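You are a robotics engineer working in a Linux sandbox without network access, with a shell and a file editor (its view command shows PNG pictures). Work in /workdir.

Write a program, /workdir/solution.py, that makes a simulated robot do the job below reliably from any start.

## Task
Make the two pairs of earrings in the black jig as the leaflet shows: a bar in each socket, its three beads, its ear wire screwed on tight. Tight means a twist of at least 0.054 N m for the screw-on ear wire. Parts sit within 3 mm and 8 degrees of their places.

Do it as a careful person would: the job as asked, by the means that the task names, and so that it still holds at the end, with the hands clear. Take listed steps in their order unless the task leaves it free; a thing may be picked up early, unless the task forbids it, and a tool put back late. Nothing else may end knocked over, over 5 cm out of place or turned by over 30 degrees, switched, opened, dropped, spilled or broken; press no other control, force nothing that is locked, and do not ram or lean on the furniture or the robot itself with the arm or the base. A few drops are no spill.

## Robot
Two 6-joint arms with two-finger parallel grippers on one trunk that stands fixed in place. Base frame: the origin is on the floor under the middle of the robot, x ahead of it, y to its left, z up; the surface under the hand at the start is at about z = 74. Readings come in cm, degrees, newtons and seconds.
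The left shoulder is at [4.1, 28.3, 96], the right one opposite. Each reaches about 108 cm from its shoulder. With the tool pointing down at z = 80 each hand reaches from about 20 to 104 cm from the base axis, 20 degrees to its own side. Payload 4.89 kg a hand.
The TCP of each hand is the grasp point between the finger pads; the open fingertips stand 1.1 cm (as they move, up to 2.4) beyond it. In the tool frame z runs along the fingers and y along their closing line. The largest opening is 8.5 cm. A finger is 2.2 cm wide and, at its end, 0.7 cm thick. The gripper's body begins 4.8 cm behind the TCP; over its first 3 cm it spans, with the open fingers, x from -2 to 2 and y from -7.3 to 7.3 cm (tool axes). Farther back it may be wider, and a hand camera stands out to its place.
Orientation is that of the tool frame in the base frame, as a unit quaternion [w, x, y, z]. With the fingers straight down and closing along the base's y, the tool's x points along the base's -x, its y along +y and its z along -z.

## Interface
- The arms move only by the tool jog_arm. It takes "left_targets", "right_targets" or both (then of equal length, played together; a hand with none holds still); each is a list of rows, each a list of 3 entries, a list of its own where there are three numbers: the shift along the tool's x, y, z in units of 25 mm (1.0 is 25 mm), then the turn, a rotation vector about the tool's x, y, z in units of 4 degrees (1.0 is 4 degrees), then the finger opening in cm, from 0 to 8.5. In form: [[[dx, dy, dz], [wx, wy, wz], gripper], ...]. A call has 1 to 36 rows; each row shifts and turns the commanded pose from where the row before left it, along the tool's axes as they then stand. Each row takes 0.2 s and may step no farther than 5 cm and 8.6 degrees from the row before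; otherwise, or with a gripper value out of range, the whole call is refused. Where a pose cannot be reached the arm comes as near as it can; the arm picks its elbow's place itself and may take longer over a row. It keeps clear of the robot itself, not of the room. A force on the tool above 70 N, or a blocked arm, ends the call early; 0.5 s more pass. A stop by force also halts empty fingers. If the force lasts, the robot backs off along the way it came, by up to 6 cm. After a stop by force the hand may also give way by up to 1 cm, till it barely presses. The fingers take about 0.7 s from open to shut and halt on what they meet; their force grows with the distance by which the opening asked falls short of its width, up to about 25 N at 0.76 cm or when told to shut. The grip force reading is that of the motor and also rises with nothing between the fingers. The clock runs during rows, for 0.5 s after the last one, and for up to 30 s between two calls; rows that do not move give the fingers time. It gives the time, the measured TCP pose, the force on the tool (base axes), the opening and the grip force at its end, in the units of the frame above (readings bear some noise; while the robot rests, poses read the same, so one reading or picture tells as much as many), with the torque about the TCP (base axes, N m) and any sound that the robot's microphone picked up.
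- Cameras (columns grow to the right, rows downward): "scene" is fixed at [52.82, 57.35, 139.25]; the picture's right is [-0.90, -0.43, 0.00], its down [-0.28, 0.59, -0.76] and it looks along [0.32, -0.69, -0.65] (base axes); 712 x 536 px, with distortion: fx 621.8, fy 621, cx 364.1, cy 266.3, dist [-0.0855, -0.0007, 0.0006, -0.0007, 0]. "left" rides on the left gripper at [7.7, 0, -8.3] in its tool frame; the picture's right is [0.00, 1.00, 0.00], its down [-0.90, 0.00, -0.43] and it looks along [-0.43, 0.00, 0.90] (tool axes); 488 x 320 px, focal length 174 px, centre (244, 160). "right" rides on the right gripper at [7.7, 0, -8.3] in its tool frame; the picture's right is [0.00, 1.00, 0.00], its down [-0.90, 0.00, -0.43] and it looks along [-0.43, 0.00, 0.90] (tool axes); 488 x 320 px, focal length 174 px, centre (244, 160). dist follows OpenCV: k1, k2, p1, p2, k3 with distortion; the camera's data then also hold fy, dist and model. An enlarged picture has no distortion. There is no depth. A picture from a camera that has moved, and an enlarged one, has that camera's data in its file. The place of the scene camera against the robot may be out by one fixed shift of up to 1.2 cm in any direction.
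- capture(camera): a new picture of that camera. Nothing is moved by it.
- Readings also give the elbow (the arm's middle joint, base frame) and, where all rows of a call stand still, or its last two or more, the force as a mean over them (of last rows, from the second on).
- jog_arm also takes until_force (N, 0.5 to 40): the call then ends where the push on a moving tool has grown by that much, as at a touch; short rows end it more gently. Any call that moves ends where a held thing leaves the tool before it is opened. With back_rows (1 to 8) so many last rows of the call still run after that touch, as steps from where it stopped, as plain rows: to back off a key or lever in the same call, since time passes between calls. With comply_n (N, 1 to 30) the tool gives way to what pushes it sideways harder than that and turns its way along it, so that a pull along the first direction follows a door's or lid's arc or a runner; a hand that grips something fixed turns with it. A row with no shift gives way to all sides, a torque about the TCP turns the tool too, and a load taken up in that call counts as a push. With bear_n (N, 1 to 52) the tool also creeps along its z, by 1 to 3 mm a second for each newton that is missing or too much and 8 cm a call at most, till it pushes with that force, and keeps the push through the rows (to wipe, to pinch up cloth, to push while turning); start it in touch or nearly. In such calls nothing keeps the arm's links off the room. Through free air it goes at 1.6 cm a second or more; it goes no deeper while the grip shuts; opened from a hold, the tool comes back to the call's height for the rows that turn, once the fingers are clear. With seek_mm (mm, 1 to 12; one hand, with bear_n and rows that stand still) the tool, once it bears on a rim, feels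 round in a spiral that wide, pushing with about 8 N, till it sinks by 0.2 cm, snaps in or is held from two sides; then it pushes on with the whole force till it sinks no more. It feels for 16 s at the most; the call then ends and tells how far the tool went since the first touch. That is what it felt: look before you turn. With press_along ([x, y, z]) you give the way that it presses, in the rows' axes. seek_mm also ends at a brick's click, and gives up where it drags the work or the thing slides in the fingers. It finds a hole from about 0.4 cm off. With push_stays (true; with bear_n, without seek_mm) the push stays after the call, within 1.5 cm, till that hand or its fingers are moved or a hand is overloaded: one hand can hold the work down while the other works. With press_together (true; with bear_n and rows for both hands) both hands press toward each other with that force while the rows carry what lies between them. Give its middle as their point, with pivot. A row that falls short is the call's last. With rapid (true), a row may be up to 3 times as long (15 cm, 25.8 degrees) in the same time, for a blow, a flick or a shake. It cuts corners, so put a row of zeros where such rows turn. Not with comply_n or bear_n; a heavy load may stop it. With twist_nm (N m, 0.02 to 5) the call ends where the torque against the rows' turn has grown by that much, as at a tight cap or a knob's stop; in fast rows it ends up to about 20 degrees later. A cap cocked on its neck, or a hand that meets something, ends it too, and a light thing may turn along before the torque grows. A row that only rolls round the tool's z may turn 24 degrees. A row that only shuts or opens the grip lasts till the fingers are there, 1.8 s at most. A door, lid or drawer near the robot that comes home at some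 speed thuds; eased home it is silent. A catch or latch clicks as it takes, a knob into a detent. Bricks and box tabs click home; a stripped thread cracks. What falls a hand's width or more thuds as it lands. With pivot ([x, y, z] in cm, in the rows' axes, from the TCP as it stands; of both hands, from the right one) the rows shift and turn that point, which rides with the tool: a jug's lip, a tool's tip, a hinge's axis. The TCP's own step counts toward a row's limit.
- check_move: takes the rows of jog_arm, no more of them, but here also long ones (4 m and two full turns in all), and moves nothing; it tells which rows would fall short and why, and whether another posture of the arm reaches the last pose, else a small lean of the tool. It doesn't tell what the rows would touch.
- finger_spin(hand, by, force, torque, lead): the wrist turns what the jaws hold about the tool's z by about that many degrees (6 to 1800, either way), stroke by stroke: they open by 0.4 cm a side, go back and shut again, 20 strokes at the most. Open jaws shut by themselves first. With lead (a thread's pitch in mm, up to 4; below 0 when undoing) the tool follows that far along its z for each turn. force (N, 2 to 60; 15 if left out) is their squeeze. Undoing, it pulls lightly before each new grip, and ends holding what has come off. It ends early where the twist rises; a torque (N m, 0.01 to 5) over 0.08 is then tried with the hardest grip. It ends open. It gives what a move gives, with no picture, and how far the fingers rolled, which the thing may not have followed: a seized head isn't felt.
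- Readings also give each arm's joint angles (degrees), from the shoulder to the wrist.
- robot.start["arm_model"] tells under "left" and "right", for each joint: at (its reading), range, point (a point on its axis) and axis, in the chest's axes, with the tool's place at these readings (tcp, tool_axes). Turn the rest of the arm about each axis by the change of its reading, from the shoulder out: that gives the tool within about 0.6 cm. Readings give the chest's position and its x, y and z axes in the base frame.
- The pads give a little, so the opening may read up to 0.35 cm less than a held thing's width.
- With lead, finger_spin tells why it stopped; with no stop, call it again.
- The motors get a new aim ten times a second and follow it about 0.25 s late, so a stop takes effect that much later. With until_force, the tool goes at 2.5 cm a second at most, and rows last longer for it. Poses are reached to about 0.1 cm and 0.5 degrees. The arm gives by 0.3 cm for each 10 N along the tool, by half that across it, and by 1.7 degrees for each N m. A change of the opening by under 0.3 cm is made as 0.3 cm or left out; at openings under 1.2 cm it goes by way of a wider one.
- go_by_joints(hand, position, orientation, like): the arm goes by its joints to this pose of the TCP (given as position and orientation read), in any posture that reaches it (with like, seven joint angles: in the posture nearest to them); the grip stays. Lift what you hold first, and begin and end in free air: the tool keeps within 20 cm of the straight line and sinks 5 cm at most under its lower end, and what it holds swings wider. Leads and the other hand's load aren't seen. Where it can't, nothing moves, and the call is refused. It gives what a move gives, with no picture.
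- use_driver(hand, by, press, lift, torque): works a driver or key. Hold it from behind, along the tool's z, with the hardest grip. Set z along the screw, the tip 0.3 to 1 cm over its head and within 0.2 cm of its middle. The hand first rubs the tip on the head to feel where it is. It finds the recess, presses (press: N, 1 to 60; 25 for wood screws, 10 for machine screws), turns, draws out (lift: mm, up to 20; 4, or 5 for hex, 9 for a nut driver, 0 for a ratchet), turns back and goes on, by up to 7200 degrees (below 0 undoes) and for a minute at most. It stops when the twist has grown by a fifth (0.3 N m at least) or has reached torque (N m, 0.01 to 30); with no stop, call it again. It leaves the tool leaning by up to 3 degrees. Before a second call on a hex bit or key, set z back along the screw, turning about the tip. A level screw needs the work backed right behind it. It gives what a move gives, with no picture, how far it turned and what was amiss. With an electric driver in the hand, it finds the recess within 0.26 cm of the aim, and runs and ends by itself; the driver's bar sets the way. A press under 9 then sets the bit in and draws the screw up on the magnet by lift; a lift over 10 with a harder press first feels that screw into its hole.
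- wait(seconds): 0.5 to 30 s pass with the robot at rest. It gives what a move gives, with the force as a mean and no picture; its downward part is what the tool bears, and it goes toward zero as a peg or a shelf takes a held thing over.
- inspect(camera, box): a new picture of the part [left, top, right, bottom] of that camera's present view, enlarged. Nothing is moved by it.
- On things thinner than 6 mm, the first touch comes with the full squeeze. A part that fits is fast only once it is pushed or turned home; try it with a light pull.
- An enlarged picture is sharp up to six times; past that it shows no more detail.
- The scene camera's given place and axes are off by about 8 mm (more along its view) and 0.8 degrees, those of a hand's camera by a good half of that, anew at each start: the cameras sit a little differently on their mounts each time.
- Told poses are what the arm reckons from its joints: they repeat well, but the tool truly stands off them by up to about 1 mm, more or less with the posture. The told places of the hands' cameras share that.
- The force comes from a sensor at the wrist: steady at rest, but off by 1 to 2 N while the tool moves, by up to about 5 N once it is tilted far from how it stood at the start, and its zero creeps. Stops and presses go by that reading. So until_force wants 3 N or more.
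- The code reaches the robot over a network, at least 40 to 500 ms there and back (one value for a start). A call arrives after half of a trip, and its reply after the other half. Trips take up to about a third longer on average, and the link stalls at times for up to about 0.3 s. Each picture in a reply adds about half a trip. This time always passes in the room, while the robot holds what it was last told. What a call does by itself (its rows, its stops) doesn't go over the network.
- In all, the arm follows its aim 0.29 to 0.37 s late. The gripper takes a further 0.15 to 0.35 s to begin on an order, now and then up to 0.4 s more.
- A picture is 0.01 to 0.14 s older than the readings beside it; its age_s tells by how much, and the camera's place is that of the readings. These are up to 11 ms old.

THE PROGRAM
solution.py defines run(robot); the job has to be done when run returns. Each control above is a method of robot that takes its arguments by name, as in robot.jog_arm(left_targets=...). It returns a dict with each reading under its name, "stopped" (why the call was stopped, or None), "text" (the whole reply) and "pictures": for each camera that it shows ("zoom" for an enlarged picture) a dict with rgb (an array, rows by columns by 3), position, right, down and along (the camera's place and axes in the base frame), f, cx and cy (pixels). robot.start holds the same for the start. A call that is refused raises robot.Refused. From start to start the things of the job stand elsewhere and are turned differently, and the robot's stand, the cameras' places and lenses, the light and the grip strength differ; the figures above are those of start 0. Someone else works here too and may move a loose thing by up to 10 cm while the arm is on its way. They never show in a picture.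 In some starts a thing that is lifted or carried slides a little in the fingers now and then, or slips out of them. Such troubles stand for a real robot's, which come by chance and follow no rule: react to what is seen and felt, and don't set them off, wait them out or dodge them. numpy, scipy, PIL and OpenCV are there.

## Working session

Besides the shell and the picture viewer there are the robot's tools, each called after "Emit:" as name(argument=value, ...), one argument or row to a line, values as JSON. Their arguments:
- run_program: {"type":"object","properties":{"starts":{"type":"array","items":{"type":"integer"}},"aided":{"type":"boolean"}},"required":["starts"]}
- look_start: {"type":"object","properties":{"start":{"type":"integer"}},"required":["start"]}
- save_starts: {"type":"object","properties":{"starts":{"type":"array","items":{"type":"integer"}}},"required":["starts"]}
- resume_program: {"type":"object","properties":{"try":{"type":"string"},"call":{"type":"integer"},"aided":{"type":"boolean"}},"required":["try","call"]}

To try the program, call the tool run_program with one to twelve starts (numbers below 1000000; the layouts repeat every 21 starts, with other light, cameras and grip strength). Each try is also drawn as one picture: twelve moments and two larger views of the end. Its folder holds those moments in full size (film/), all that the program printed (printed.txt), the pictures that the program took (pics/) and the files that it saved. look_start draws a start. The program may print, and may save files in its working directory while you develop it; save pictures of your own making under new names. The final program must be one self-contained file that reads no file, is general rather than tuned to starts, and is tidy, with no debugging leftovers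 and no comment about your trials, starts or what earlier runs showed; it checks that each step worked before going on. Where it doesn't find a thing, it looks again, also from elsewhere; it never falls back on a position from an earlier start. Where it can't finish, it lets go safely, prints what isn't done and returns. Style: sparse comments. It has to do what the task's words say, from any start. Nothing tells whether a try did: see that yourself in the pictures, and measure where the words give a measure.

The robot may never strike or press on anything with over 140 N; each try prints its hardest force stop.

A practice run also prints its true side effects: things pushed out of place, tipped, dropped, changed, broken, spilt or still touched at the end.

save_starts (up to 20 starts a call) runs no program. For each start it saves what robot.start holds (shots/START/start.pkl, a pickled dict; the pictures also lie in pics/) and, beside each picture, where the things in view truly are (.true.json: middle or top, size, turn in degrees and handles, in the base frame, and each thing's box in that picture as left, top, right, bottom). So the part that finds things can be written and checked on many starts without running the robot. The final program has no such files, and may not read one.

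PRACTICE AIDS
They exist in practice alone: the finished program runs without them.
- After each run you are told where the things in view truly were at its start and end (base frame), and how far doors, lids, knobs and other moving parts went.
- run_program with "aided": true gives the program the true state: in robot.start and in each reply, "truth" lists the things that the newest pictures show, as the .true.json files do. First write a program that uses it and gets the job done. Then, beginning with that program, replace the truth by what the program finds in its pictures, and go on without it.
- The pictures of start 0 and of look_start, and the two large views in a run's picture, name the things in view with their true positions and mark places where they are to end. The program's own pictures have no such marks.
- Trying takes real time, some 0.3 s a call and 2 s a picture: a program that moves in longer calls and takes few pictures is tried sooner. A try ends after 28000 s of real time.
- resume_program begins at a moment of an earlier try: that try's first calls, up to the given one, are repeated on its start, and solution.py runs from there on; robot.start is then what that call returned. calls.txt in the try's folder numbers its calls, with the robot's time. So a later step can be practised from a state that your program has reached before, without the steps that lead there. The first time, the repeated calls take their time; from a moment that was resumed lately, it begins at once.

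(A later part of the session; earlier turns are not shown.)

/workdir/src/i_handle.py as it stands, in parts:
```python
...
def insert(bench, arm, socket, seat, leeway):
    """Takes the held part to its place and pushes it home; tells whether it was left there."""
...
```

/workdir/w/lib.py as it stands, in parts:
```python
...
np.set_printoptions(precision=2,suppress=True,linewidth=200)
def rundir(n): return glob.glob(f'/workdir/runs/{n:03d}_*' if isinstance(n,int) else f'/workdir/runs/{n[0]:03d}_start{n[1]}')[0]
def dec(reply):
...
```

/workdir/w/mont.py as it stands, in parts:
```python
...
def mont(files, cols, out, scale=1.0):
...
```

```bash
cd /workdir; cat src/i_handle.py
```

```text
def near_turns(part):
    """The part's own turn, and those that a slight roll about its axis would give."""
    rolls = range(-20, 21, 10) if part.kind in (WIRE, BAR) else range(-18, 25, 6) if part.kind is BEAD else [0]
    return [part.R @ turn([0, 0, roll]) for roll in rolls]


def span(part):
    """The middle and the width of a picture that shows the whole part."""
    return part.centre + part.R[:, 2] * {BAR: 1.5, WIRE: 1}.get(part.kind, 0), 8 if part.kind in (BAR, WIRE) else 5.5


def recheck(arm, part, turns=None, others=(), radius=.4, view=None, slack=IN_PLACE):
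    """Looks at a part where it should be; gives a score and the part as seen."""
    view = view or arm.inspect(*span(part))
    score, centre, R = fit_part(part.kind, [view], part.centre, radius, slack, None,
                                turns or near_turns(part), others, .06)
    note('  re', part.name, round(score, 2), centre - part.centre, round(angle(R[:, 2], part.R[:, 2])), part=(part.name, part.centre, part.R), found=(centre, R), quiet=True)  #DBG
    return score, Part(part.name, centre, R, True)


def holds(arm):
    return arm.opening > .03


def review_load(arm, leeway=.27):
    """Sees how the part lies in the fingers; tells whether it is there, and has not slid too far to be placed."""
    part = arm.load.out_of(arm.pose)
    cocks = (-10, 0, 10) if part.kind in (RONDELLE, BEAD) else (0,)
    others = [turn(arm.R @ [cock, pitch, 0]) @ R
              for cock, pitch, R in product(cocks, range(-32, 33, 8), near_turns(part))]
    view, slack = arm.inspect(*span(part)), arm.R @ IN_FINGERS
    score, seen = recheck(arm, part, others=others * (part.kind is not BAR), radius=.9, view=view, slack=slack)
    if norm(seen.centre - part.centre) > .3:
        unmoved = recheck(arm, part, radius=.2, view=view, slack=slack)
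        if unmoved[0] > score - .1 and norm(unmoved[1].centre - seen.centre) > .3:
            score, seen = unmoved
    note('held', round(score, 2), seen.into(arm.pose).centre - arm.load.centre, np.degrees(seen.into(arm.pose).R[:2, 2] - arm.load.R[:2, 2]), quiet=True)  #DBG
    if score > .42:
        arm.load = seen.into(arm.pose)
    return score > .42 and norm(seen.centre - part.centre) < leeway and angle(seen.R[:, 2], part.R[:, 2]) < 17


def pick(bench, part, grasp):
    arm = grasp.arm
    bench.park(bench.other(arm))
    arm.grip = grasp.opening
    bench.travel(arm, grasp.pose.moved(hover_height(part) * UP))
    score, seen = recheck(arm, part)
    part.seen = False
    if score < .8 * part.kind.sure:
        raise Trouble(f'the {part.name} is not where it was')
    goal, part.centre = grasp.pose.moved(seen.centre - part.centre), seen.centre
    arm.go(goal.moved(1.4 * UP), settle=1)
    arm.trim(goal.p + 1.4 * UP)
    if arm.feel((goal.p[2] - arm.p[2]) * UP, step=.25):
        blocked = arm.p[2] > goal.p[2] + .3
        arm.shift((hover_height(part) if blocked else .12) * UP)
        if blocked:
            raise Trouble(f'a finger met something on its way to the {part.name}')
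    free = arm.force
    arm.set_grip(0)
    note('grip', part.name, arm.name, arm.opening, arm.p - goal.p, quiet=True)  #DBG
    least = .7 * grasp.width - .03 if grasp.seat else .03
    wedged = part.kind.either_way and apart(arm.force, free) > 2
    if wedged or not least < arm.opening < grasp.width + .22 or apart(arm.p, goal.p) > .3:
        arm.set_grip(grasp.opening)
        arm.shift(hover_height(part) * UP)
        raise Trouble(f'the fingers did not close on the {part.name}')
    bench.loose.remove(part)
    arm.load = part.into(arm.pose)
    arm.load.centre[1] = part.into(goal).centre[1]
    arm.load.centre[2] -= .1 * part.kind.either_way
    balls = bench.balls()
    arm.go(arm.pose.moved(max([hover_height(part) * UP, *ring(1.3, hover_height(part), 8)], key=lambda lift: sum(
        min(gap(arm.pose.moved(share * lift), arm.opening, balls, arm.load), .3) for share in (.3, .6, 1)))))


def drag(bench, part):
    arm, pose, way = dragging(bench, part)
    above, back = pose.moved(.5 * UP), -2 * pose.R[:, 2]
    bench.park(bench.other(arm))
    arm.grip, part.seen = 0, False
    bench.travel(arm, above.moved(back))
    arm.trim(above.p + back)
    if not arm.feel(-back, 3, .25) and arm.feel(-UP, 3, .1):
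        note('drag', part.name, arm.name, arm.p - pose.p, way, pose.lean, arm.force)  #DBG
        arm.shift(way, .3, bear_n=4, press_along=(-arm.R[2]).tolist())
        note('dragged', arm.p - pose.p, arm.force, arm.reply['stopped'])  #DBG
        part.centre = part.centre + way / 2
    arm.go(arm.pose.moved(.5 * UP), arm.pose.moved(.5 * UP + back))
    arm.grip = 3


def let_go(arm):
    """Opens, draws back along the fingers, and gives the part as it was left."""
    part, width, arm.load = arm.load.out_of(arm.pose), arm.opening, None
    if part.kind is WIRE:
        # The hook's end may rest on a finger's edge, which would drag it along in opening.
        arm.set_grip(width + .35)
        arm.shift(-.6 * arm.R[:, 2] * [1, 1, 0])
    arm.set_grip(width + (1.6 if part.kind is WIRE else 1.3))
    back = arm.pose.moved(-1.5 * arm.R[:, 2])
    top = max(part.balls()[:, 2].max(), BAR_TIP if on_jig(part.centre) else TABLE)
    arm.go(back, arm.within_reach(back.at_height(max(back.p[2] + .5, top + FINGERTIP + .7))), settle=1)
    return part


def lay_down(bench, arm, tilt):
    pose = laying(bench, arm, arm.load, tilt)
    bench.travel(arm, pose.moved(2.5 * UP))
    arm.shift(-1.5 * UP)
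    arm.feel(-1.5 * UP)
    bench.loose.append(let_go(arm))


def sight_target(bench, arm, socket, slack=IN_PLACE):
    """A score, and how far from its due place this camera sees the socket or the top of its stack."""
    stack, mouth = bench.stacks[socket], np.array([0, SOCKETS[socket], 0])
    for part in stack[:-3:-1]:
        view = arm.inspect(*span(part))
        view.hide(arm.load.out_of(arm.pose).points(), 2)
        score, seen = recheck(arm, part, view=view, slack=slack)
        if score > .5 or part is stack[-2:][0]:
            return score, seen.centre - part.centre
    score, centre, _ = fit_shape(SOCKET, [arm.inspect(mouth, 5.5)], mouth, .4, [np.eye(3)],
                                 IN_PLACE, None, 8 * np.eye(3))
    note('  socket', round(score, 2), centre - mouth, quiet=True)  #DBG
    return score, centre - mouth


def has_caught(bench, arm, socket):
    """Lifts the ear wire a little; if the beads come along it is on the thread, and is set down again."""
    first, before = sight_target(bench, arm, socket, LIFTED)
    z0 = arm.p[2]  #DBG
    arm.shift(.4 * UP)
    second, after = sight_target(bench, arm, socket, LIFTED)
    note('caught?', round(first, 2), round(second, 2), round(after[2] - before[2], 2), 'of', round(arm.p[2] - z0, 2), 'lean', round(norm(arm.pose.lean)))  #DBG
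    caught = after[2] - before[2] > .17 or min(first, second) < .35
    if caught:
        arm.feel(-.8 * UP, 4, .08)
    return caught


def push_home(bench, arm, socket, seat):
    """Lowers the held part gently, and more firmly once it is on the bar; tells whether it may be let go."""
    way = slide(len(bench.stacks[socket]))
    touched, entered = arm.feel(-1.1 * UP, 4, .08), way - (.7 if way > 1 else .35)
    for force, step in ((6, .25), (10, .1)):
        short = arm.p[2] - seat.p[2]
        note('  push', touched, round(short, 2), arm.force, quiet=True)  #DBG
        if short > .3 and (short < entered or not touched):
            touched = arm.feel(-(short + .8) * UP, force, step)
    short = arm.p[2] - seat.p[2]
    note('push', arm.load.name, touched, round(short, 2), (arm.p - seat.p)[:2], arm.force, quiet=touched and abs(short) < .2 and arm.load.kind is not WIRE)  #DBG
    if not holds(arm):
        raise Trouble('the part left the fingers')
    if arm.load.kind is WIRE:
        return touched and 0 < short < .23 or has_caught(bench, arm, socket)
    if touched and abs(short) < (.3 if way > 1 else .23):
        return True
    place = arm.load.out_of(seat).centre
    return short < entered and review_load(arm) and apart(arm.load.out_of(arm.pose).centre, place) < .3


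def insert(bench, arm, socket, seat, leeway):
    """Takes the held part to its place and pushes it home; tells whether it was left there."""
    step = len(bench.stacks[socket])
    bench.travel(arm, seat.moved((slide(step) + .9) * UP))
    for ahead, aside in ((0, 0), (1, 0), (-1, 0), (0, 1), (0, -1), (1.7, 0), (-1.7, 0)):
        found = review_load(arm, leeway) and placing(bench, arm, arm.load, socket, arm.pose.yaw)
        score, offset = sight_target(bench, arm, socket)
        bench.in_doubt = score < .4
        if bench.in_doubt or not found:
            return False
        # A leaning hand holds an ear wire a little nearer than it seems.
        seat = found[1].moved(offset + found[1].lean / 520 * (arm.load.kind is WIRE))
        nudge = (.07 if step == 0 else .12) * (ahead * heading(seat.yaw) + aside * heading(seat.yaw + 90))
        start = seat.moved(nudge + (slide(step) + .3) * UP)
        if angle(start.R[:, 2], arm.R[:, 2]) > 4:
            arm.go(start.moved(.6 * UP))
        arm.go(start, settle=1)
        arm.trim(start.p)
        if push_home(bench, arm, socket, seat):
            part = let_go(arm)
            bench.stacks[socket].append(Part(part.name, place_of(step, socket), upright(part.R)))
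            return True
        arm.shift((start.p[2] + .6 - arm.p[2]) * UP)
    bench.in_doubt = True
    return False


def confirm(bench, arm, socket):
    """Checks the stack's top part, from other sides too if in doubt; takes it off the list if it is not in place."""
    top = bench.stacks[socket][-1]
    askew = attitudes([10, 20], range(0, 360, 45), top.kind.spins[::2]) if top.kind is BAR else ()
    for yaw in (None, 0, 60, -60):
        view = arm.inspect(*span(top)) if yaw is None else bench.look(arm, *span(top), 17, yaw, 25, 10)
        if view:
            score, seen = recheck(arm, top, top.kind.standing, askew, view=view)
            if score > .78 * top.kind.sure and norm(seen.centre - top.centre) < .25 and seen.R[2, 2] > .99:
                top.R = upright(seen.R)
                return True
    bench.stacks[socket].pop()
    return False


def look_again(bench, part):
    """Brings the list up to date where the part was last; tells whether it is still there."""
    if part not in bench.loose:
        bench.loose.append(part)
    found = examine(bench, part.centre, part.name)
    bench.loose.remove(part)
    register(bench, found)
    return found and found.name == part.name


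def supply(bench, name, socket, tried):
    """A loose part of that name, seen from close; one that has failed again and again comes last."""
    place = np.array([0, SOCKETS[socket], 0])
    for _ in range(8):
        if name not in [part.name for part in bench.loose]:
            survey(bench, place, thorough=True)
        choice = [part for part in bench.loose if part.name == name]
        if not choice:
            break
        part = min(choice, key=lambda part: (sum(apart(part.centre, pose.p) < 2.5 for pose in tried) // 3,
                                             norm(part.centre - place - (0, 3 * place[1], 0))))
        if part.seen:
            return part
        if not look_again(bench, part):
            note('not there', name, part.centre)  #DBG
            survey(bench, part.centre)
    raise LookupError(f'no {name} is to be found')


def add_part(bench, socket):
    step, tried, leeway = len(bench.stacks[socket]), [], .27
    name, place = STEPS[step][0][socket], place_of(step, socket)
    for _ in range(14):
        part = supply(bench, name, socket, tried)
        grasp = plan(bench, part, socket, tried)
        if grasp is None:
            drag(bench, part)
            continue
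        arm, tilt = grasp.arm, grasp.pose.lean @ heading(grasp.pose.yaw)
        note('plan', name, socket, arm.name, part.centre, f'lies {angle(part.R[:, 2], UP):.0f} tilt {tilt:.0f}', part.into(grasp.pose).centre, grasp.opening, f'{grasp.cost:.1f}', grasp.seat and (round(grasp.seat.yaw), round(norm(grasp.seat.lean))), 't', arm.reply['time_s'], quiet=bool(grasp.seat))  #DBG
        try:
            pick(bench, part, grasp)
            if grasp.seat and insert(bench, arm, socket, grasp.seat, leeway):
                if confirm(bench, arm, socket):
                    return
                raise Trouble(f'the {name} did not stay in its place')
            note('LAY DOWN', name, socket)  #DBG
            lay_down(bench, arm, tilt)
            leeway += .07 * bool(grasp.seat)
            if bench.in_doubt:
                relocate(bench)
                bench.in_doubt = False
                if bench.stacks[socket] and not confirm(bench, arm, socket):
                    return
        except Trouble:
            note('TROUBLE', name, socket, _tb.format_exc().splitlines()[-1], arm.reply['stopped'], arm.opening)  #DBG
            tried.append(grasp.pose)
            if arm.load:
                arm.set_grip(0)
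                if holds(arm):
                    lay_down(bench, arm, tilt)
                else:
                    arm.set_grip(1.3)  # a hook is too thin to be felt
            arm.load, hand = None, arm.p
            if name in missing(bench) and apart(hand, place) < 4:  # it may have dropped into its place
                bench.stacks[socket].append(Part(name, place, np.eye(3)))
                if confirm(bench, arm, socket):
                    return
            if name in missing(bench) and apart(hand, part.centre) < 8:
                look_again(bench, part)
            survey(bench, hand)
    raise LookupError(f'the {name} would not go into its place')
```

```bash
cd /workdir; awk '$2>1000 && $2<3100' runs/043_start89/calls.txt | awk '{printf "%s:%s:%s ", $1,$2,substr($4,1,3)} END{print ""}' | cut -c1-14000; ls runs/043_start89/pics | sed -n '1,10p'
```

```text
535:1017.5:jog 536:1017.8:ins 537:1020.2:jog 538:1020.4:ins 539:1048.2:jog 540:1048.5:ins 541:1051.1:jog 542:1051.4:ins 543:1053.8:jog 544:1054.1:ins 545:1081.0:jog 546:1081.3:ins 547:1082.9:jog 548:1083.4:ins 549:1118.0:jog 550:1118.2:ins 551:1120.7:jog 552:1120.9:ins 553:1147.6:jog 554:1150.8:jog 555:1151.1:ins 556:1152.7:jog 557:1153.0:ins 558:1157.1:jog 559:1157.4:ins 560:1159.0:jog 561:1159.3:ins 562:1163.6:jog 563:1163.8:ins 564:1165.4:jog 565:1165.7:ins 566:1170.3:jog 567:1170.5:ins 568:1172.3:jog 569:1172.6:ins 570:1178.7:jog 571:1181.4:jog 572:1181.7:ins 573:1183.4:jog 574:1183.7:ins 575:1185.2:jog 576:1185.5:ins 577:1192.5:jog 578:1192.7:ins 579:1194.2:jog 580:1196.2:jog 581:1198.6:jog 582:1199.6:jog 583:1203.1:jog 584:1205.0:jog 585:1207.8:jog 586:1209.3:jog 587:1210.4:jog 588:1211.6:jog 589:1213.2:jog 590:1215.2:jog 591:1215.5:ins 592:1217.1:jog 593:1217.3:ins 594:1231.6:jog 595:1234.9:jog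 596:1235.2:ins 597:1236.6:jog 598:1237.7:jog 599:1238.8:jog 600:1240.9:jog 601:1242.3:jog 602:1243.8:jog 603:1245.1:jog 604:1248.4:jog 605:1251.1:jog 606:1251.4:ins 607:1253.0:jog 608:1253.2:ins 609:1269.2:jog 610:1269.5:ins 611:1271.0:jog 612:1272.0:jog 613:1274.1:jog 614:1275.6:jog 615:1276.7:jog 616:1282.8:jog 617:1283.1:ins 618:1283.6:ins 619:1285.0:jog 620:1287.6:jog 621:1287.9:ins 622:1289.2:jog 623:1289.5:ins 624:1290.8:jog 625:1291.0:ins 626:1291.6:ins 627:1293.0:jog 628:1295.7:jog 629:1295.9:ins 630:1297.2:jog 631:1297.5:ins 632:1298.7:jog 633:1298.9:ins 634:1299.5:ins 635:1300.9:jog 636:1302.0:jog 637:1304.6:jog 638:1304.8:ins 639:1306.1:jog 640:1306.4:ins 641:1307.7:jog 642:1307.9:ins 643:1308.5:ins 644:1309.9:jog 645:1312.4:jog 646:1312.7:ins 647:1313.9:jog 648:1314.2:ins 649:1315.4:jog 650:1315.6:ins 651:1316.2:ins 652:1317.6:jog 653:1320.2:jog 654:1320.5:ins 655:1321.7:jog 656:1322.0:ins 657:1323.2:jog 658:1323.5:ins 659:1324.1:ins 660:1325.5:jog 661:1326.6:jog 662:1329.5:jog 663:1331.4:jog 664:1332.5:jog 665:1334.0:jog 666:1335.9:jog 667:1336.1:ins 668:1337.7:jog 669:1338.1:ins 670:1340.3:jog 671:1340.6:ins 672:1343.7:jog 673:1344.0:ins 674:1344.5:ins 675:1346.7:jog 676:1347.0:ins 677:1349.3:jog 678:1349.5:ins 679:1352.7:jog 680:1352.9:ins 681:1355.2:jog 682:1355.4:ins 683:1357.2:jog 684:1357.4:ins 685:1359.1:jog 686:1359.6:ins 687:1384.3:jog 688:1384.5:ins 689:1387.0:jog 690:1387.3:ins 691:1402.5:jog 692:1402.8:ins 693:1405.3:jog 694:1405.6:ins 695:1410.8:jog 696:1411.0:ins 697:1413.8:jog 698:1414.0:ins 699:1438.9:jog 700:1439.2:ins 701:1441.9:jog 702:1442.1:ins 703:1447.3:jog 704:1447.6:ins 705:1450.0:jog 706:1450.3:ins 707:1465.0:jog 708:1465.3:ins 709:1467.0:jog 710:1467.2:ins 711:1484.3:jog 712:1484.6:ins 713:1487.0:jog 714:1487.3:ins 715:1500.5:jog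 716:1500.8:ins 717:1503.4:jog 718:1503.7:ins 719:1516.6:jog 720:1516.8:ins 721:1518.6:jog 722:1518.9:ins 723:1521.7:jog 724:1522.0:ins 725:1547.8:jog 726:1548.0:ins 727:1550.6:jog 728:1550.8:ins 729:1565.1:jog 730:1565.3:ins 731:1566.9:jog 732:1567.2:ins 733:1582.5:jog 734:1582.8:ins 735:1585.0:jog 736:1585.3:ins 737:1592.2:jog 738:1595.4:jog 739:1595.7:ins 740:1597.3:jog 741:1597.6:ins 742:1601.8:jog 743:1602.1:ins 744:1603.7:jog 745:1603.9:ins 746:1610.2:jog 747:1613.3:jog 748:1613.6:ins 749:1616.2:jog 750:1616.5:ins 751:1645.3:jog 752:1645.5:ins 753:1648.4:jog 754:1648.7:ins 755:1657.7:jog 756:1658.0:ins 757:1662.0:jog 758:1664.9:jog 759:1665.2:ins 760:1666.7:jog 761:1667.0:ins 762:1671.8:jog 763:1672.1:ins 764:1673.8:jog 765:1674.0:ins 766:1678.8:jog 767:1679.1:ins 768:1680.7:jog 769:1681.0:ins 770:1686.8:jog 771:1690.6:jog 772:1690.8:ins 773:1692.5:jog 774:1692.8:ins 775:1695.4:jog 776:1695.7:ins 777:1711.2:jog 778:1711.5:ins 779:1713.1:jog 780:1713.4:ins 781:1717.8:jog 782:1718.0:ins 783:1719.7:jog 784:1719.9:ins 785:1733.7:jog 786:1734.0:ins 787:1736.3:jog 788:1736.5:ins 789:1738.7:jog 790:1738.9:ins 791:1741.2:jog 792:1744.2:jog 793:1744.4:ins 794:1746.3:jog 795:1746.5:ins 796:1749.2:jog 797:1752.5:jog 798:1752.8:ins 799:1754.9:jog 800:1755.1:ins 801:1757.2:jog 802:1757.5:ins 803:1759.4:jog 804:1759.7:ins 805:1762.7:jog 806:1763.0:ins 807:1765.2:jog 808:1765.5:ins 809:1767.1:jog 810:1767.4:ins 811:1780.7:jog 812:1781.0:ins 813:1782.9:jog 814:1783.2:ins 815:1784.7:jog 816:1785.1:ins 817:1789.2:jog 818:1789.4:ins 819:1791.4:jog 820:1791.6:ins 821:1793.6:jog 822:1793.8:ins 823:1795.4:jog 824:1795.7:ins 825:1800.1:jog 826:1800.3:ins 827:1803.0:jog 828:1803.3:ins 829:1816.2:jog 830:1816.5:ins 831:1818.2:jog 832:1818.5:ins 833:1833.0:jog 834:1833.4:ins 835:1835.0:jog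 836:1835.3:ins 837:1848.7:jog 838:1849.0:ins 839:1850.6:jog 840:1850.8:ins 841:1855.0:jog 842:1855.3:ins 843:1856.9:jog 844:1857.1:ins 845:1871.3:jog 846:1871.6:ins 847:1873.2:jog 848:1873.5:ins 849:1877.8:jog 850:1878.1:ins 851:1879.7:jog 852:1879.9:ins 853:1906.5:jog 854:1906.7:ins 855:1908.5:jog 856:1908.8:ins 857:1936.7:jog 858:1937.0:ins 859:1939.5:jog 860:1939.7:ins 861:1966.4:jog 862:1966.6:ins 863:1968.4:jog 864:1968.6:ins 865:1972.8:jog 866:1973.1:ins 867:1974.8:jog 868:1975.0:ins 869:1979.8:jog 870:1980.0:ins 871:1982.8:jog 872:1983.0:ins 873:1985.1:jog 874:1985.4:ins 875:1987.1:jog 876:1987.3:ins 877:1989.9:jog 878:1990.2:ins 879:2004.3:jog 880:2004.6:ins 881:2007.1:jog 882:2007.3:ins 883:2021.1:jog 884:2021.3:ins 885:2023.4:jog 886:2023.6:ins 887:2027.2:jog 888:2027.5:ins 889:2030.3:jog 890:2030.6:ins 891:2032.3:jog 892:2032.5:ins 893:2034.3:jog 894:2034.6:ins 895:2060.9:jog 896:2061.2:ins 897:2063.6:jog 898:2063.8:ins 899:2071.9:jog 900:2072.1:ins 901:2074.7:jog 902:2075.0:ins 903:2100.3:jog 904:2100.6:ins 905:2104.0:jog 906:2104.2:ins 907:2112.3:jog 908:2112.6:ins 909:2114.6:jog 910:2114.8:ins 911:2117.7:jog 912:2120.0:jog 913:2120.3:ins 914:2126.8:jog 915:2130.2:jog 916:2130.5:ins 917:2130.9:ins 918:2133.2:jog 919:2133.5:ins 920:2135.7:jog 921:2136.0:ins 922:2139.1:jog 923:2139.4:ins 924:2141.2:jog 925:2141.7:ins 926:2144.3:jog 927:2144.6:ins 928:2170.1:jog 929:2170.4:ins 930:2172.0:jog 931:2172.3:ins 932:2198.6:jog 933:2198.8:ins 934:2201.2:jog 935:2201.4:ins 936:2227.7:jog 937:2227.9:ins 938:2229.6:jog 939:2229.9:ins 940:2232.7:jog 941:2232.9:ins 942:2238.3:jog 943:2238.6:ins 944:2241.1:jog 945:2241.3:ins 946:2246.1:jog 947:2246.3:ins 948:2248.8:jog 949:2249.1:ins 950:2263.7:jog 951:2264.0:ins 952:2265.6:jog 953:2265.8:ins 954:2282.4:jog 955:2282.7:ins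 956:2284.6:jog 957:2284.9:ins 958:2312.2:jog 959:2312.4:ins 960:2314.8:jog 961:2315.0:ins 962:2320.5:jog 963:2320.8:ins 964:2322.5:jog 965:2322.9:ins 966:2339.1:jog 967:2339.4:ins 968:2341.6:jog 969:2341.8:ins 970:2347.6:jog 971:2347.8:ins 972:2349.7:jog 973:2350.0:ins 974:2352.9:jog 975:2353.1:ins 976:2384.1:jog 977:2384.4:ins 978:2386.8:jog 979:2387.1:ins 980:2405.4:jog 981:2405.8:ins 982:2408.3:jog 983:2408.5:ins 984:2422.5:jog 985:2422.8:ins 986:2424.4:jog 987:2424.7:ins 988:2429.4:jog 989:2429.7:ins 990:2431.3:jog 991:2431.5:ins 992:2438.1:jog 993:2441.2:jog 994:2441.4:ins 995:2443.1:jog 996:2443.3:ins 997:2448.5:jog 998:2452.2:jog 999:2452.5:ins 1000:2454.2:jog 1001:2454.5:ins 1002:2456.2:jog 1003:2456.5:ins 1004:2467.6:jog 1005:2467.8:ins 1006:2470.4:jog 1007:2470.7:ins 1008:2483.4:jog 1009:2483.7:ins 1010:2485.3:jog 1011:2485.7:ins 1012:2491.1:jog 1013:2491.4:ins 1014:2493.8:jog 1015:2494.1:ins 1016:2520.1:jog 1017:2520.3:ins 1018:2521.9:jog 1019:2522.2:ins 1020:2527.1:jog 1021:2527.3:ins 1022:2529.4:jog 1023:2529.7:ins 1024:2531.9:jog 1025:2532.1:ins 1026:2534.2:jog 1027:2534.4:ins 1028:2537.0:jog 1029:2537.2:ins 1030:2539.1:jog 1031:2539.4:ins 1032:2542.8:jog 1033:2545.9:jog 1034:2546.1:ins 1035:2548.0:jog 1036:2548.3:ins 1037:2551.0:jog 1038:2553.9:jog 1039:2554.2:ins 1040:2556.2:jog 1041:2556.5:ins 1042:2559.3:jog 1043:2559.6:ins 1044:2561.0:jog 1045:2563.1:jog 1046:2564.8:jog 1047:2565.9:jog 1048:2570.7:jog 1049:2571.0:ins 1050:2571.5:ins 1051:2571.9:ins 1052:2578.5:jog 1053:2579.6:jog 1054:2582.4:jog 1055:2584.3:jog 1056:2585.4:jog 1057:2586.9:jog 1058:2588.6:jog 1059:2592.1:jog 1060:2592.3:cap 1061:2596.5:jog 1062:2596.8:ins 1063:2600.4:jog 1064:2603.2:jog 1065:2603.5:ins 1066:2605.3:jog 1067:2605.6:ins 1068:2608.1:ins 1069:2609.8:jog 1070:2610.0:ins 1071:2612.4:jog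 1072:2612.7:ins 1073:2615.8:jog 1074:2616.0:ins 1075:2622.1:jog 1076:2622.4:ins 1077:2623.8:jog 1078:2624.9:jog 1079:2627.0:jog 1080:2628.6:jog 1081:2629.7:jog 1082:2633.4:jog 1083:2634.5:jog 1084:2637.0:jog 1085:2638.5:jog 1086:2640.2:jog 1087:2643.1:jog 1088:2643.3:ins 1089:2644.9:jog 1090:2645.2:ins 1091:2649.3:jog 1092:2649.6:ins 1093:2651.3:jog 1094:2651.5:ins 1095:2654.0:jog 1096:2654.2:ins 1097:2668.0:jog 1098:2668.2:ins 1099:2670.7:jog 1100:2671.0:ins 1101:2686.7:jog 1102:2686.9:ins 1103:2689.4:jog 1104:2689.6:ins 1105:2702.6:jog 1106:2702.9:ins 1107:2704.5:jog 1108:2704.7:ins 1109:2707.2:jog 1110:2707.5:ins 1111:2712.5:jog 1112:2712.7:ins 1113:2715.2:jog 1114:2715.5:ins 1115:2730.7:jog 1116:2733.8:jog 1117:2734.1:ins 1118:2735.7:jog 1119:2736.0:ins 1120:2740.4:jog 1121:2740.7:ins 1122:2742.3:jog 1123:2742.6:ins 1124:2748.4:jog 1125:2751.4:jog 1126:2751.6:ins 1127:2753.6:jog 1128:2753.9:ins 1129:2755.5:jog 1130:2755.8:ins 1131:2760.1:jog 1132:2760.3:ins 1133:2762.9:jog 1134:2763.2:ins 1135:2768.5:jog 1136:2768.7:ins 1137:2770.6:jog 1138:2770.8:ins 1139:2783.0:jog 1140:2783.2:ins 1141:2786.3:jog 1142:2786.6:ins 1143:2788.1:jog 1144:2788.3:ins 1145:2789.9:jog 1146:2790.2:ins 1147:2794.8:jog 1148:2795.2:ins 1149:2797.6:jog 1150:2797.9:ins 1151:2825.5:jog 1152:2825.7:ins 1153:2828.2:jog 1154:2828.4:ins 1155:2855.4:jog 1156:2855.7:ins 1157:2857.2:jog 1158:2857.5:ins 1159:2881.3:jog 1160:2881.5:ins 1161:2883.4:jog 1162:2883.7:ins 1163:2886.4:jog 1164:2886.7:ins 1165:2888.8:jog 1166:2889.1:ins 1167:2890.8:jog 1168:2891.0:ins 1169:2892.7:jog 1170:2892.9:ins 1171:2906.7:jog 1172:2907.0:ins 1173:2908.6:jog 1174:2908.9:ins 1175:2923.5:jog 1176:2923.8:ins 1177:2925.4:jog 1178:2925.6:ins 1179:2939.5:jog 1180:2942.6:jog 1181:2942.9:ins 1182:2946.2:jog 1183:2948.9:jog 1184:2949.2:ins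 1185:2952.3:jog 1186:2955.0:jog 1187:2955.3:ins 1188:2958.2:jog 1189:2960.7:jog 1190:2961.0:ins 1191:2963.1:jog 1192:2963.4:ins 1193:2965.0:jog 1194:2965.2:ins 1195:2969.4:jog 1196:2973.0:jog 1197:2973.3:ins 1198:2974.8:jog 1199:2976.8:jog 1200:2978.5:jog 1201:2979.8:jog 1202:2986.1:jog 1203:2986.4:ins 1204:2987.3:ins 1205:2987.7:ins 1206:2993.2:jog 1207:2994.2:jog 1208:2997.0:jog 1209:2998.5:jog 1210:3000.1:jog 1211:3003.5:jog 1212:3003.8:cap 1213:3007.8:jog 1214:3008.0:ins 1215:3011.5:jog 1216:3014.3:jog 1217:3014.6:ins 1218:3016.3:jog 1219:3016.6:ins 1220:3018.8:ins 1221:3021.8:jog 1222:3025.8:jog 1223:3026.1:ins 1224:3029.2:jog 1225:3029.4:ins 1226:3032.4:jog 1227:3032.7:ins 1228:3035.9:jog 1229:3039.0:jog 1230:3039.2:ins 1231:3041.0:jog 1232:3041.4:ins 1233:3043.0:jog 1234:3043.3:ins 1235:3047.6:jog 1236:3047.9:ins 1237:3050.2:jog 1238:3050.5:ins 1239:3054.4:jog 1240:3054.7:ins 1241:3056.3:jog 1242:3056.6:ins 1243:3061.4:jog 1244:3062.4:jog 1245:3063.5:jog 1246:3066.3:jog 1247:3069.3:jog 1248:3070.8:jog 1249:3073.4:jog 1250:3073.7:ins 1251:3076.1:jog 1252:3076.4:ins 1253:3078.6:jog 1254:3078.9:ins 1255:3080.7:jog 1256:3080.9:ins 1257:3082.5:jog 1258:3082.8:ins 1259:3088.8:jog 1260:3089.1:ins 1261:3090.5:jog 1262:3092.5:jog 1263:3094.2:jog 1264:3095.3:jog 
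000_left.json
000_left.png
000_right.json
000_right.png
000_scene.json
000_scene.png
001_scene.json
001_scene.png
005_zoom.json
005_zoom.png
```

```bash
cd /workdir; cat w/pcs.py | head -40; cat w/mont.py | head -30; ls runs/043_start89/pics | grep png | awk -F_ '{print $1}' | sort -n | awk '$1>380 && $1<700' | tr '\n' ' '; echo; awk '$2>700 && $2<1020' runs/043_start89/calls.txt | awk '{printf "%s:%s:%s ", $1,$2,substr($4,1,3)} END{print ""}'; cat runs/043_start89/pics/005_zoom.json | head -c 600
```

```text
# pcs.py cols scale run_start:call ...
exec(open('/workdir/w/lib.py').read())
ims=[]
for a in sys.argv[3:]:
    r,cs=a.split(':'); n=tuple(map(int,r.split('_'))); L=[l for l in load(n) if l[0]!='tag']
    m={i:l for i,l in enumerate(L) if l[0] in('inspect','capture')}
    for c in map(int,cs.split(',')):
        c=min(m,key=lambda k:abs(k-c)); p=list(dec(m[c][2])['pictures'].values())[0]
        im=cv2.resize(np.ascontiguousarray(p['rgb'][...,::-1]),(488,320)); cv2.putText(im,f's{n[1]} {c}',(4,22),0,.8,(0,0,255),2); ims.append(im)
mont(ims,int(sys.argv[1]),'/workdir/w/m1.png',float(sys.argv[2]))
import sys, cv2, numpy as np
def mont(files, cols, out, scale=1.0):
    ims=[cv2.imread(f) if isinstance(f,str) else f for f in files]
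    if scale!=1: ims=[cv2.resize(i,None,fx=scale,fy=scale,interpolation=cv2.INTER_AREA if scale<1 else cv2.INTER_CUBIC) for i in ims]
    h=max(i.shape[0] for i in ims); w=max(i.shape[1] for i in ims)
    rows=(len(ims)+cols-1)//cols
    M=np.zeros((rows*h,cols*w,3),np.uint8)
    for k,i in enumerate(ims):
        M[k//cols*h:k//cols*h+i.shape[0],k%cols*w:k%cols*w+i.shape[1]]=i
    cv2.imwrite(out,M)
if __name__=='__main__':
    mont(sys.argv[4:],int(sys.argv[2]),sys.argv[1],float(sys.argv[3]))
384 387 389 391 398 399 405 407 409 413 421 422 429 431 433 436 444 445 451 453 455 457 466 467 473 476 483 484 493 495 499 555 559 573 575 577 579 581 584 586 588 590 593 595 597 599 601 604 606 609 611 613 615 617 619 621 623 627 629 631 633 646 648 651 662 664 666 673 674 677 679 681 682 685 687 689 690 694 696 699 
419:703.6:jog 420:703.9:ins 421:705.0:ins 422:706.4:jog 423:710.2:jog 424:712.8:jog 425:714.3:jog 426:715.9:jog 427:716.2:ins 428:719.4:jog 429:722.2:jog 430:722.5:ins 431:723.9:jog 432:726.0:jog 433:727.6:jog 434:728.7:jog 435:733.4:jog 436:733.7:ins 437:734.2:ins 438:735.7:jog 439:736.8:jog 440:737.9:jog 441:741.1:jog 442:742.6:jog 443:743.6:jog 444:744.9:jog 445:746.8:jog 446:747.0:ins 447:749.0:jog 448:749.2:ins 449:751.1:jog 450:752.8:jog 451:756.1:jog 452:756.3:ins 453:758.2:jog 454:760.1:jog 455:761.7:jog 456:764.8:jog 457:768.7:jog 458:770.3:jog 459:773.5:jog 460:777.0:jog 461:778.6:jog 462:781.7:jog 463:785.2:jog 464:786.7:jog 465:789.8:jog 466:793.2:jog 467:795.0:jog 468:798.0:jog 469:801.5:jog 470:803.1:jog 471:806.2:jog 472:809.7:jog 473:811.3:jog 474:814.4:jog 475:817.8:jog 476:819.3:jog 477:822.4:jog 478:825.8:jog 479:827.5:jog 480:830.6:jog 481:834.0:jog 482:835.7:jog 483:838.8:jog 484:842.5:jog 485:844.1:jog 486:847.2:jog 487:850.7:jog 488:852.4:jog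 489:859.8:jog 490:863.3:jog 491:864.9:jog 492:872.4:jog 493:876.0:jog 494:877.5:jog 495:888.6:jog 496:892.4:jog 497:893.9:jog 498:895.5:jog 499:897.2:jog 500:898.7:jog 501:900.0:jog 502:901.5:jog 503:903.0:jog 504:904.3:jog 505:904.6:ins 506:910.8:jog 507:913.4:jog 508:913.7:ins 509:915.1:jog 510:917.1:jog 511:919.3:jog 512:920.4:jog 513:925.3:jog 514:926.5:jog 515:929.5:jog 516:931.3:jog 517:932.5:jog 518:934.0:jog 519:935.6:jog 520:939.1:jog 521:942.2:jog 522:942.4:ins 523:944.2:jog 524:944.4:ins 525:949.6:jog 526:949.8:ins 527:951.5:jog 528:951.8:ins 529:954.2:jog 530:954.5:ins 531:986.0:jog 532:986.3:ins 533:988.8:jog 534:989.0:ins 535:1017.5:jog 536:1017.8:ins 
{"position": [74.09, -4.11, 101.16], "right": [0.5652, 0.8249, -0.0041], "down": [0.6557, -0.4463, 0.609], "along": [0.5006, -0.3469, -0.7932], "f": 377.2, "cx": 245.1, "cy": 250.8, "age_s": 0.041}
```

```bash
cd /workdir; python3 - <<'E'
import os,re
fs=sorted([f for f in os.listdir('runs/043_start89/pics') if f.endswith('.png')],key=lambda f:int(f.split('_')[0]))
calls=[l.split() for l in open('runs/043_start89/calls.txt')]
pc=[c for c in calls if c[3] in('inspect','capture')]
print(len(fs),len(pc))
fs=[f for f in fs if not f.startswith('000')]
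for f,c in list(zip(fs,pc))[:5]+[(f,c) for f,c in zip(fs,pc) if 415<int(c[0])<600]: print(f,c[0],c[1],end=' | ')
E
```

```text
936 933
001_scene.png 1 0.2 | 005_zoom.png 4 7.2 | 007_zoom.png 6 10.6 | 010_zoom.png 8 12.9 | 012_zoom.png 10 15.5 | 466_zoom.png 420 703.9 | 467_zoom.png 421 705.0 | 473_zoom.png 427 716.2 | 476_zoom.png 430 722.5 | 483_zoom.png 436 733.7 | 484_zoom.png 437 734.2 | 493_zoom.png 446 747.0 | 495_zoom.png 448 749.2 | 499_zoom.png 452 756.3 | 555_zoom.png 505 904.6 | 559_zoom.png 508 913.7 | 573_zoom.png 522 942.4 | 575_zoom.png 524 944.4 | 577_zoom.png 526 949.8 | 579_zoom.png 528 951.8 | 581_zoom.png 530 954.5 | 584_zoom.png 532 986.3 | 586_zoom.png 534 989.0 | 588_zoom.png 536 1017.8 | 590_zoom.png 538 1020.4 | 593_zoom.png 540 1048.5 | 595_zoom.png 542 1051.4 | 597_zoom.png 544 1054.1 | 599_zoom.png 546 1081.3 | 601_zoom.png 548 1083.4 | 604_zoom.png 550 1118.2 | 606_zoom.png 552 1120.9 | 609_zoom.png 555 1151.1 | 611_zoom.png 557 1153.0 | 613_zoom.png 559 1157.4 | 615_zoom.png 561 1159.3 | 617_zoom.png 563 1163.8 | 619_zoom.png 565 1165.7 | 621_zoom.png 567 1170.5 | 623_zoom.png 569 1172.6 | 627_zoom.png 572 1181.7 | 629_zoom.png 574 1183.7 | 631_zoom.png 576 1185.5 | 633_zoom.png 578 1192.7 | 646_zoom.png 591 1215.5 | 648_zoom.png 593 1217.3 | 651_zoom.png 596 1235.2 | 
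```

```bash
cd /workdir; cat > w/fp.py <<'E'
# fp.py run_dir cols scale call,call,...   (pictures of a final-build run, by call number)
import os,sys,cv2
sys.path.insert(0,'/workdir/w')
from mont import mont
d='/workdir/runs/'+sys.argv[1]
fs=sorted([f for f in os.listdir(d+'/pics') if f.endswith('.png') and not f.startswith('000')],key=lambda f:int(f.split('_')[0]))
pc=[int(l.split()[0]) for l in open(d+'/calls.txt') if l.split()[3] in('inspect','capture')]
m=dict(zip(pc,fs)); ims=[]
for c in map(int,sys.argv[4].split(',')):
    c=min(m,key=lambda k:abs(k-c)); im=cv2.resize(cv2.imread(d+'/pics/'+m[c]),(488,400)); cv2.putText(im,str(c),(4,22),0,.8,(0,0,255),2); ims.append(im)
mont(ims,int(sys.argv[2]),'/workdir/w/m1.png',float(sys.argv[3]))
E
python3 w/fp.py 043_start89 4 0.75 505,508,522,524,526,528,530,534,542,548,552,555
```

```text
(no output)
```

View /workdir/w/m1.png

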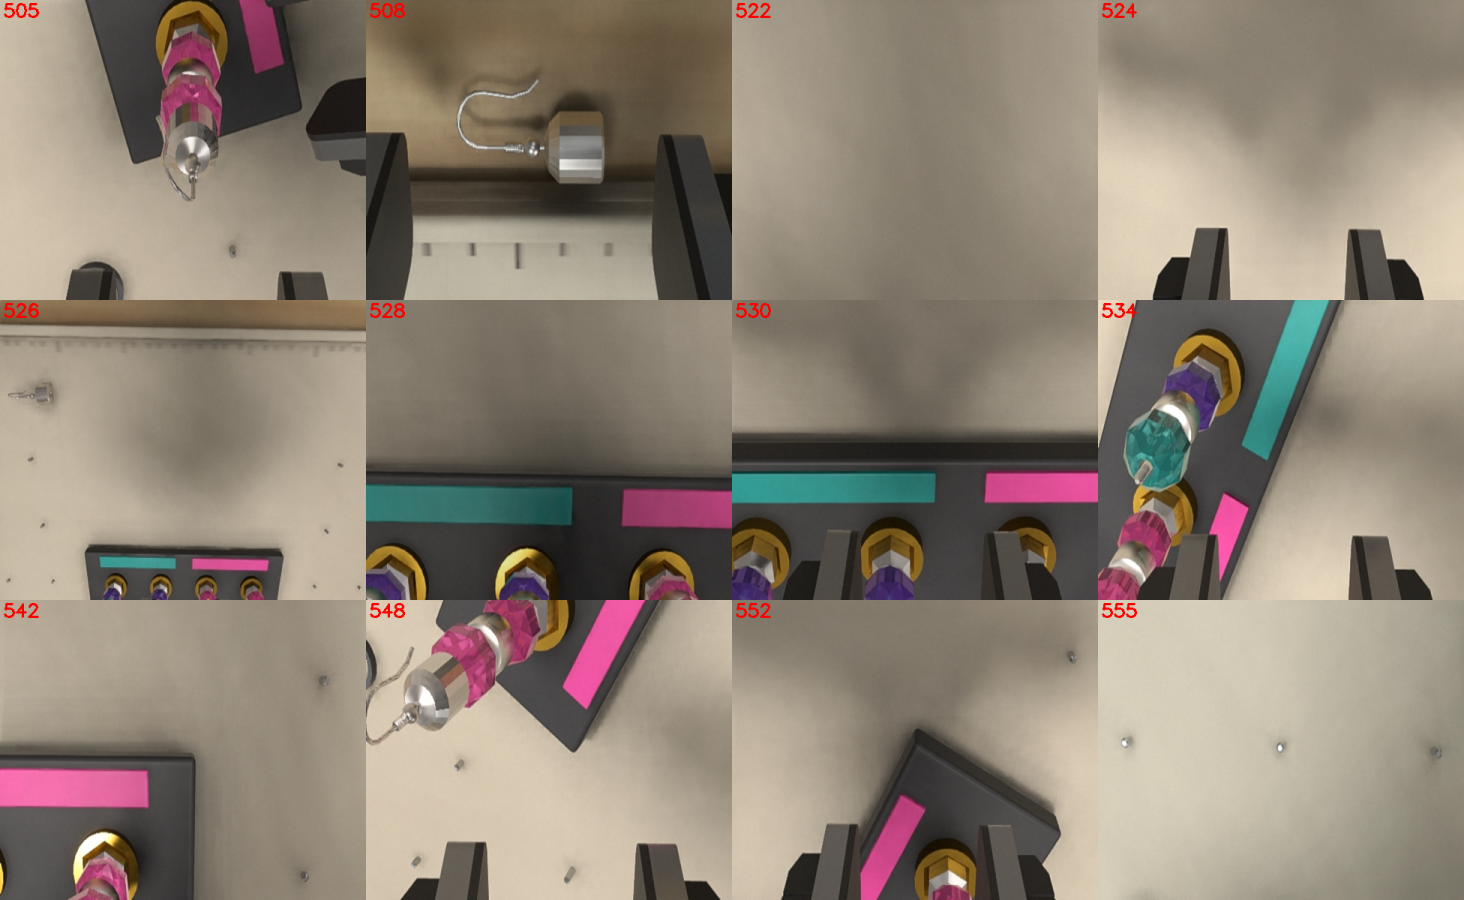

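```bash
cd /workdir; python3 w/fp.py 043_start89 5 0.6 572,578,591,593,596,606,608,610,617,618,621,625,626,633,634,642,643,650,651,658,659,667,669,671,673,674,676,678,680,682
```

```text
(no output)
```

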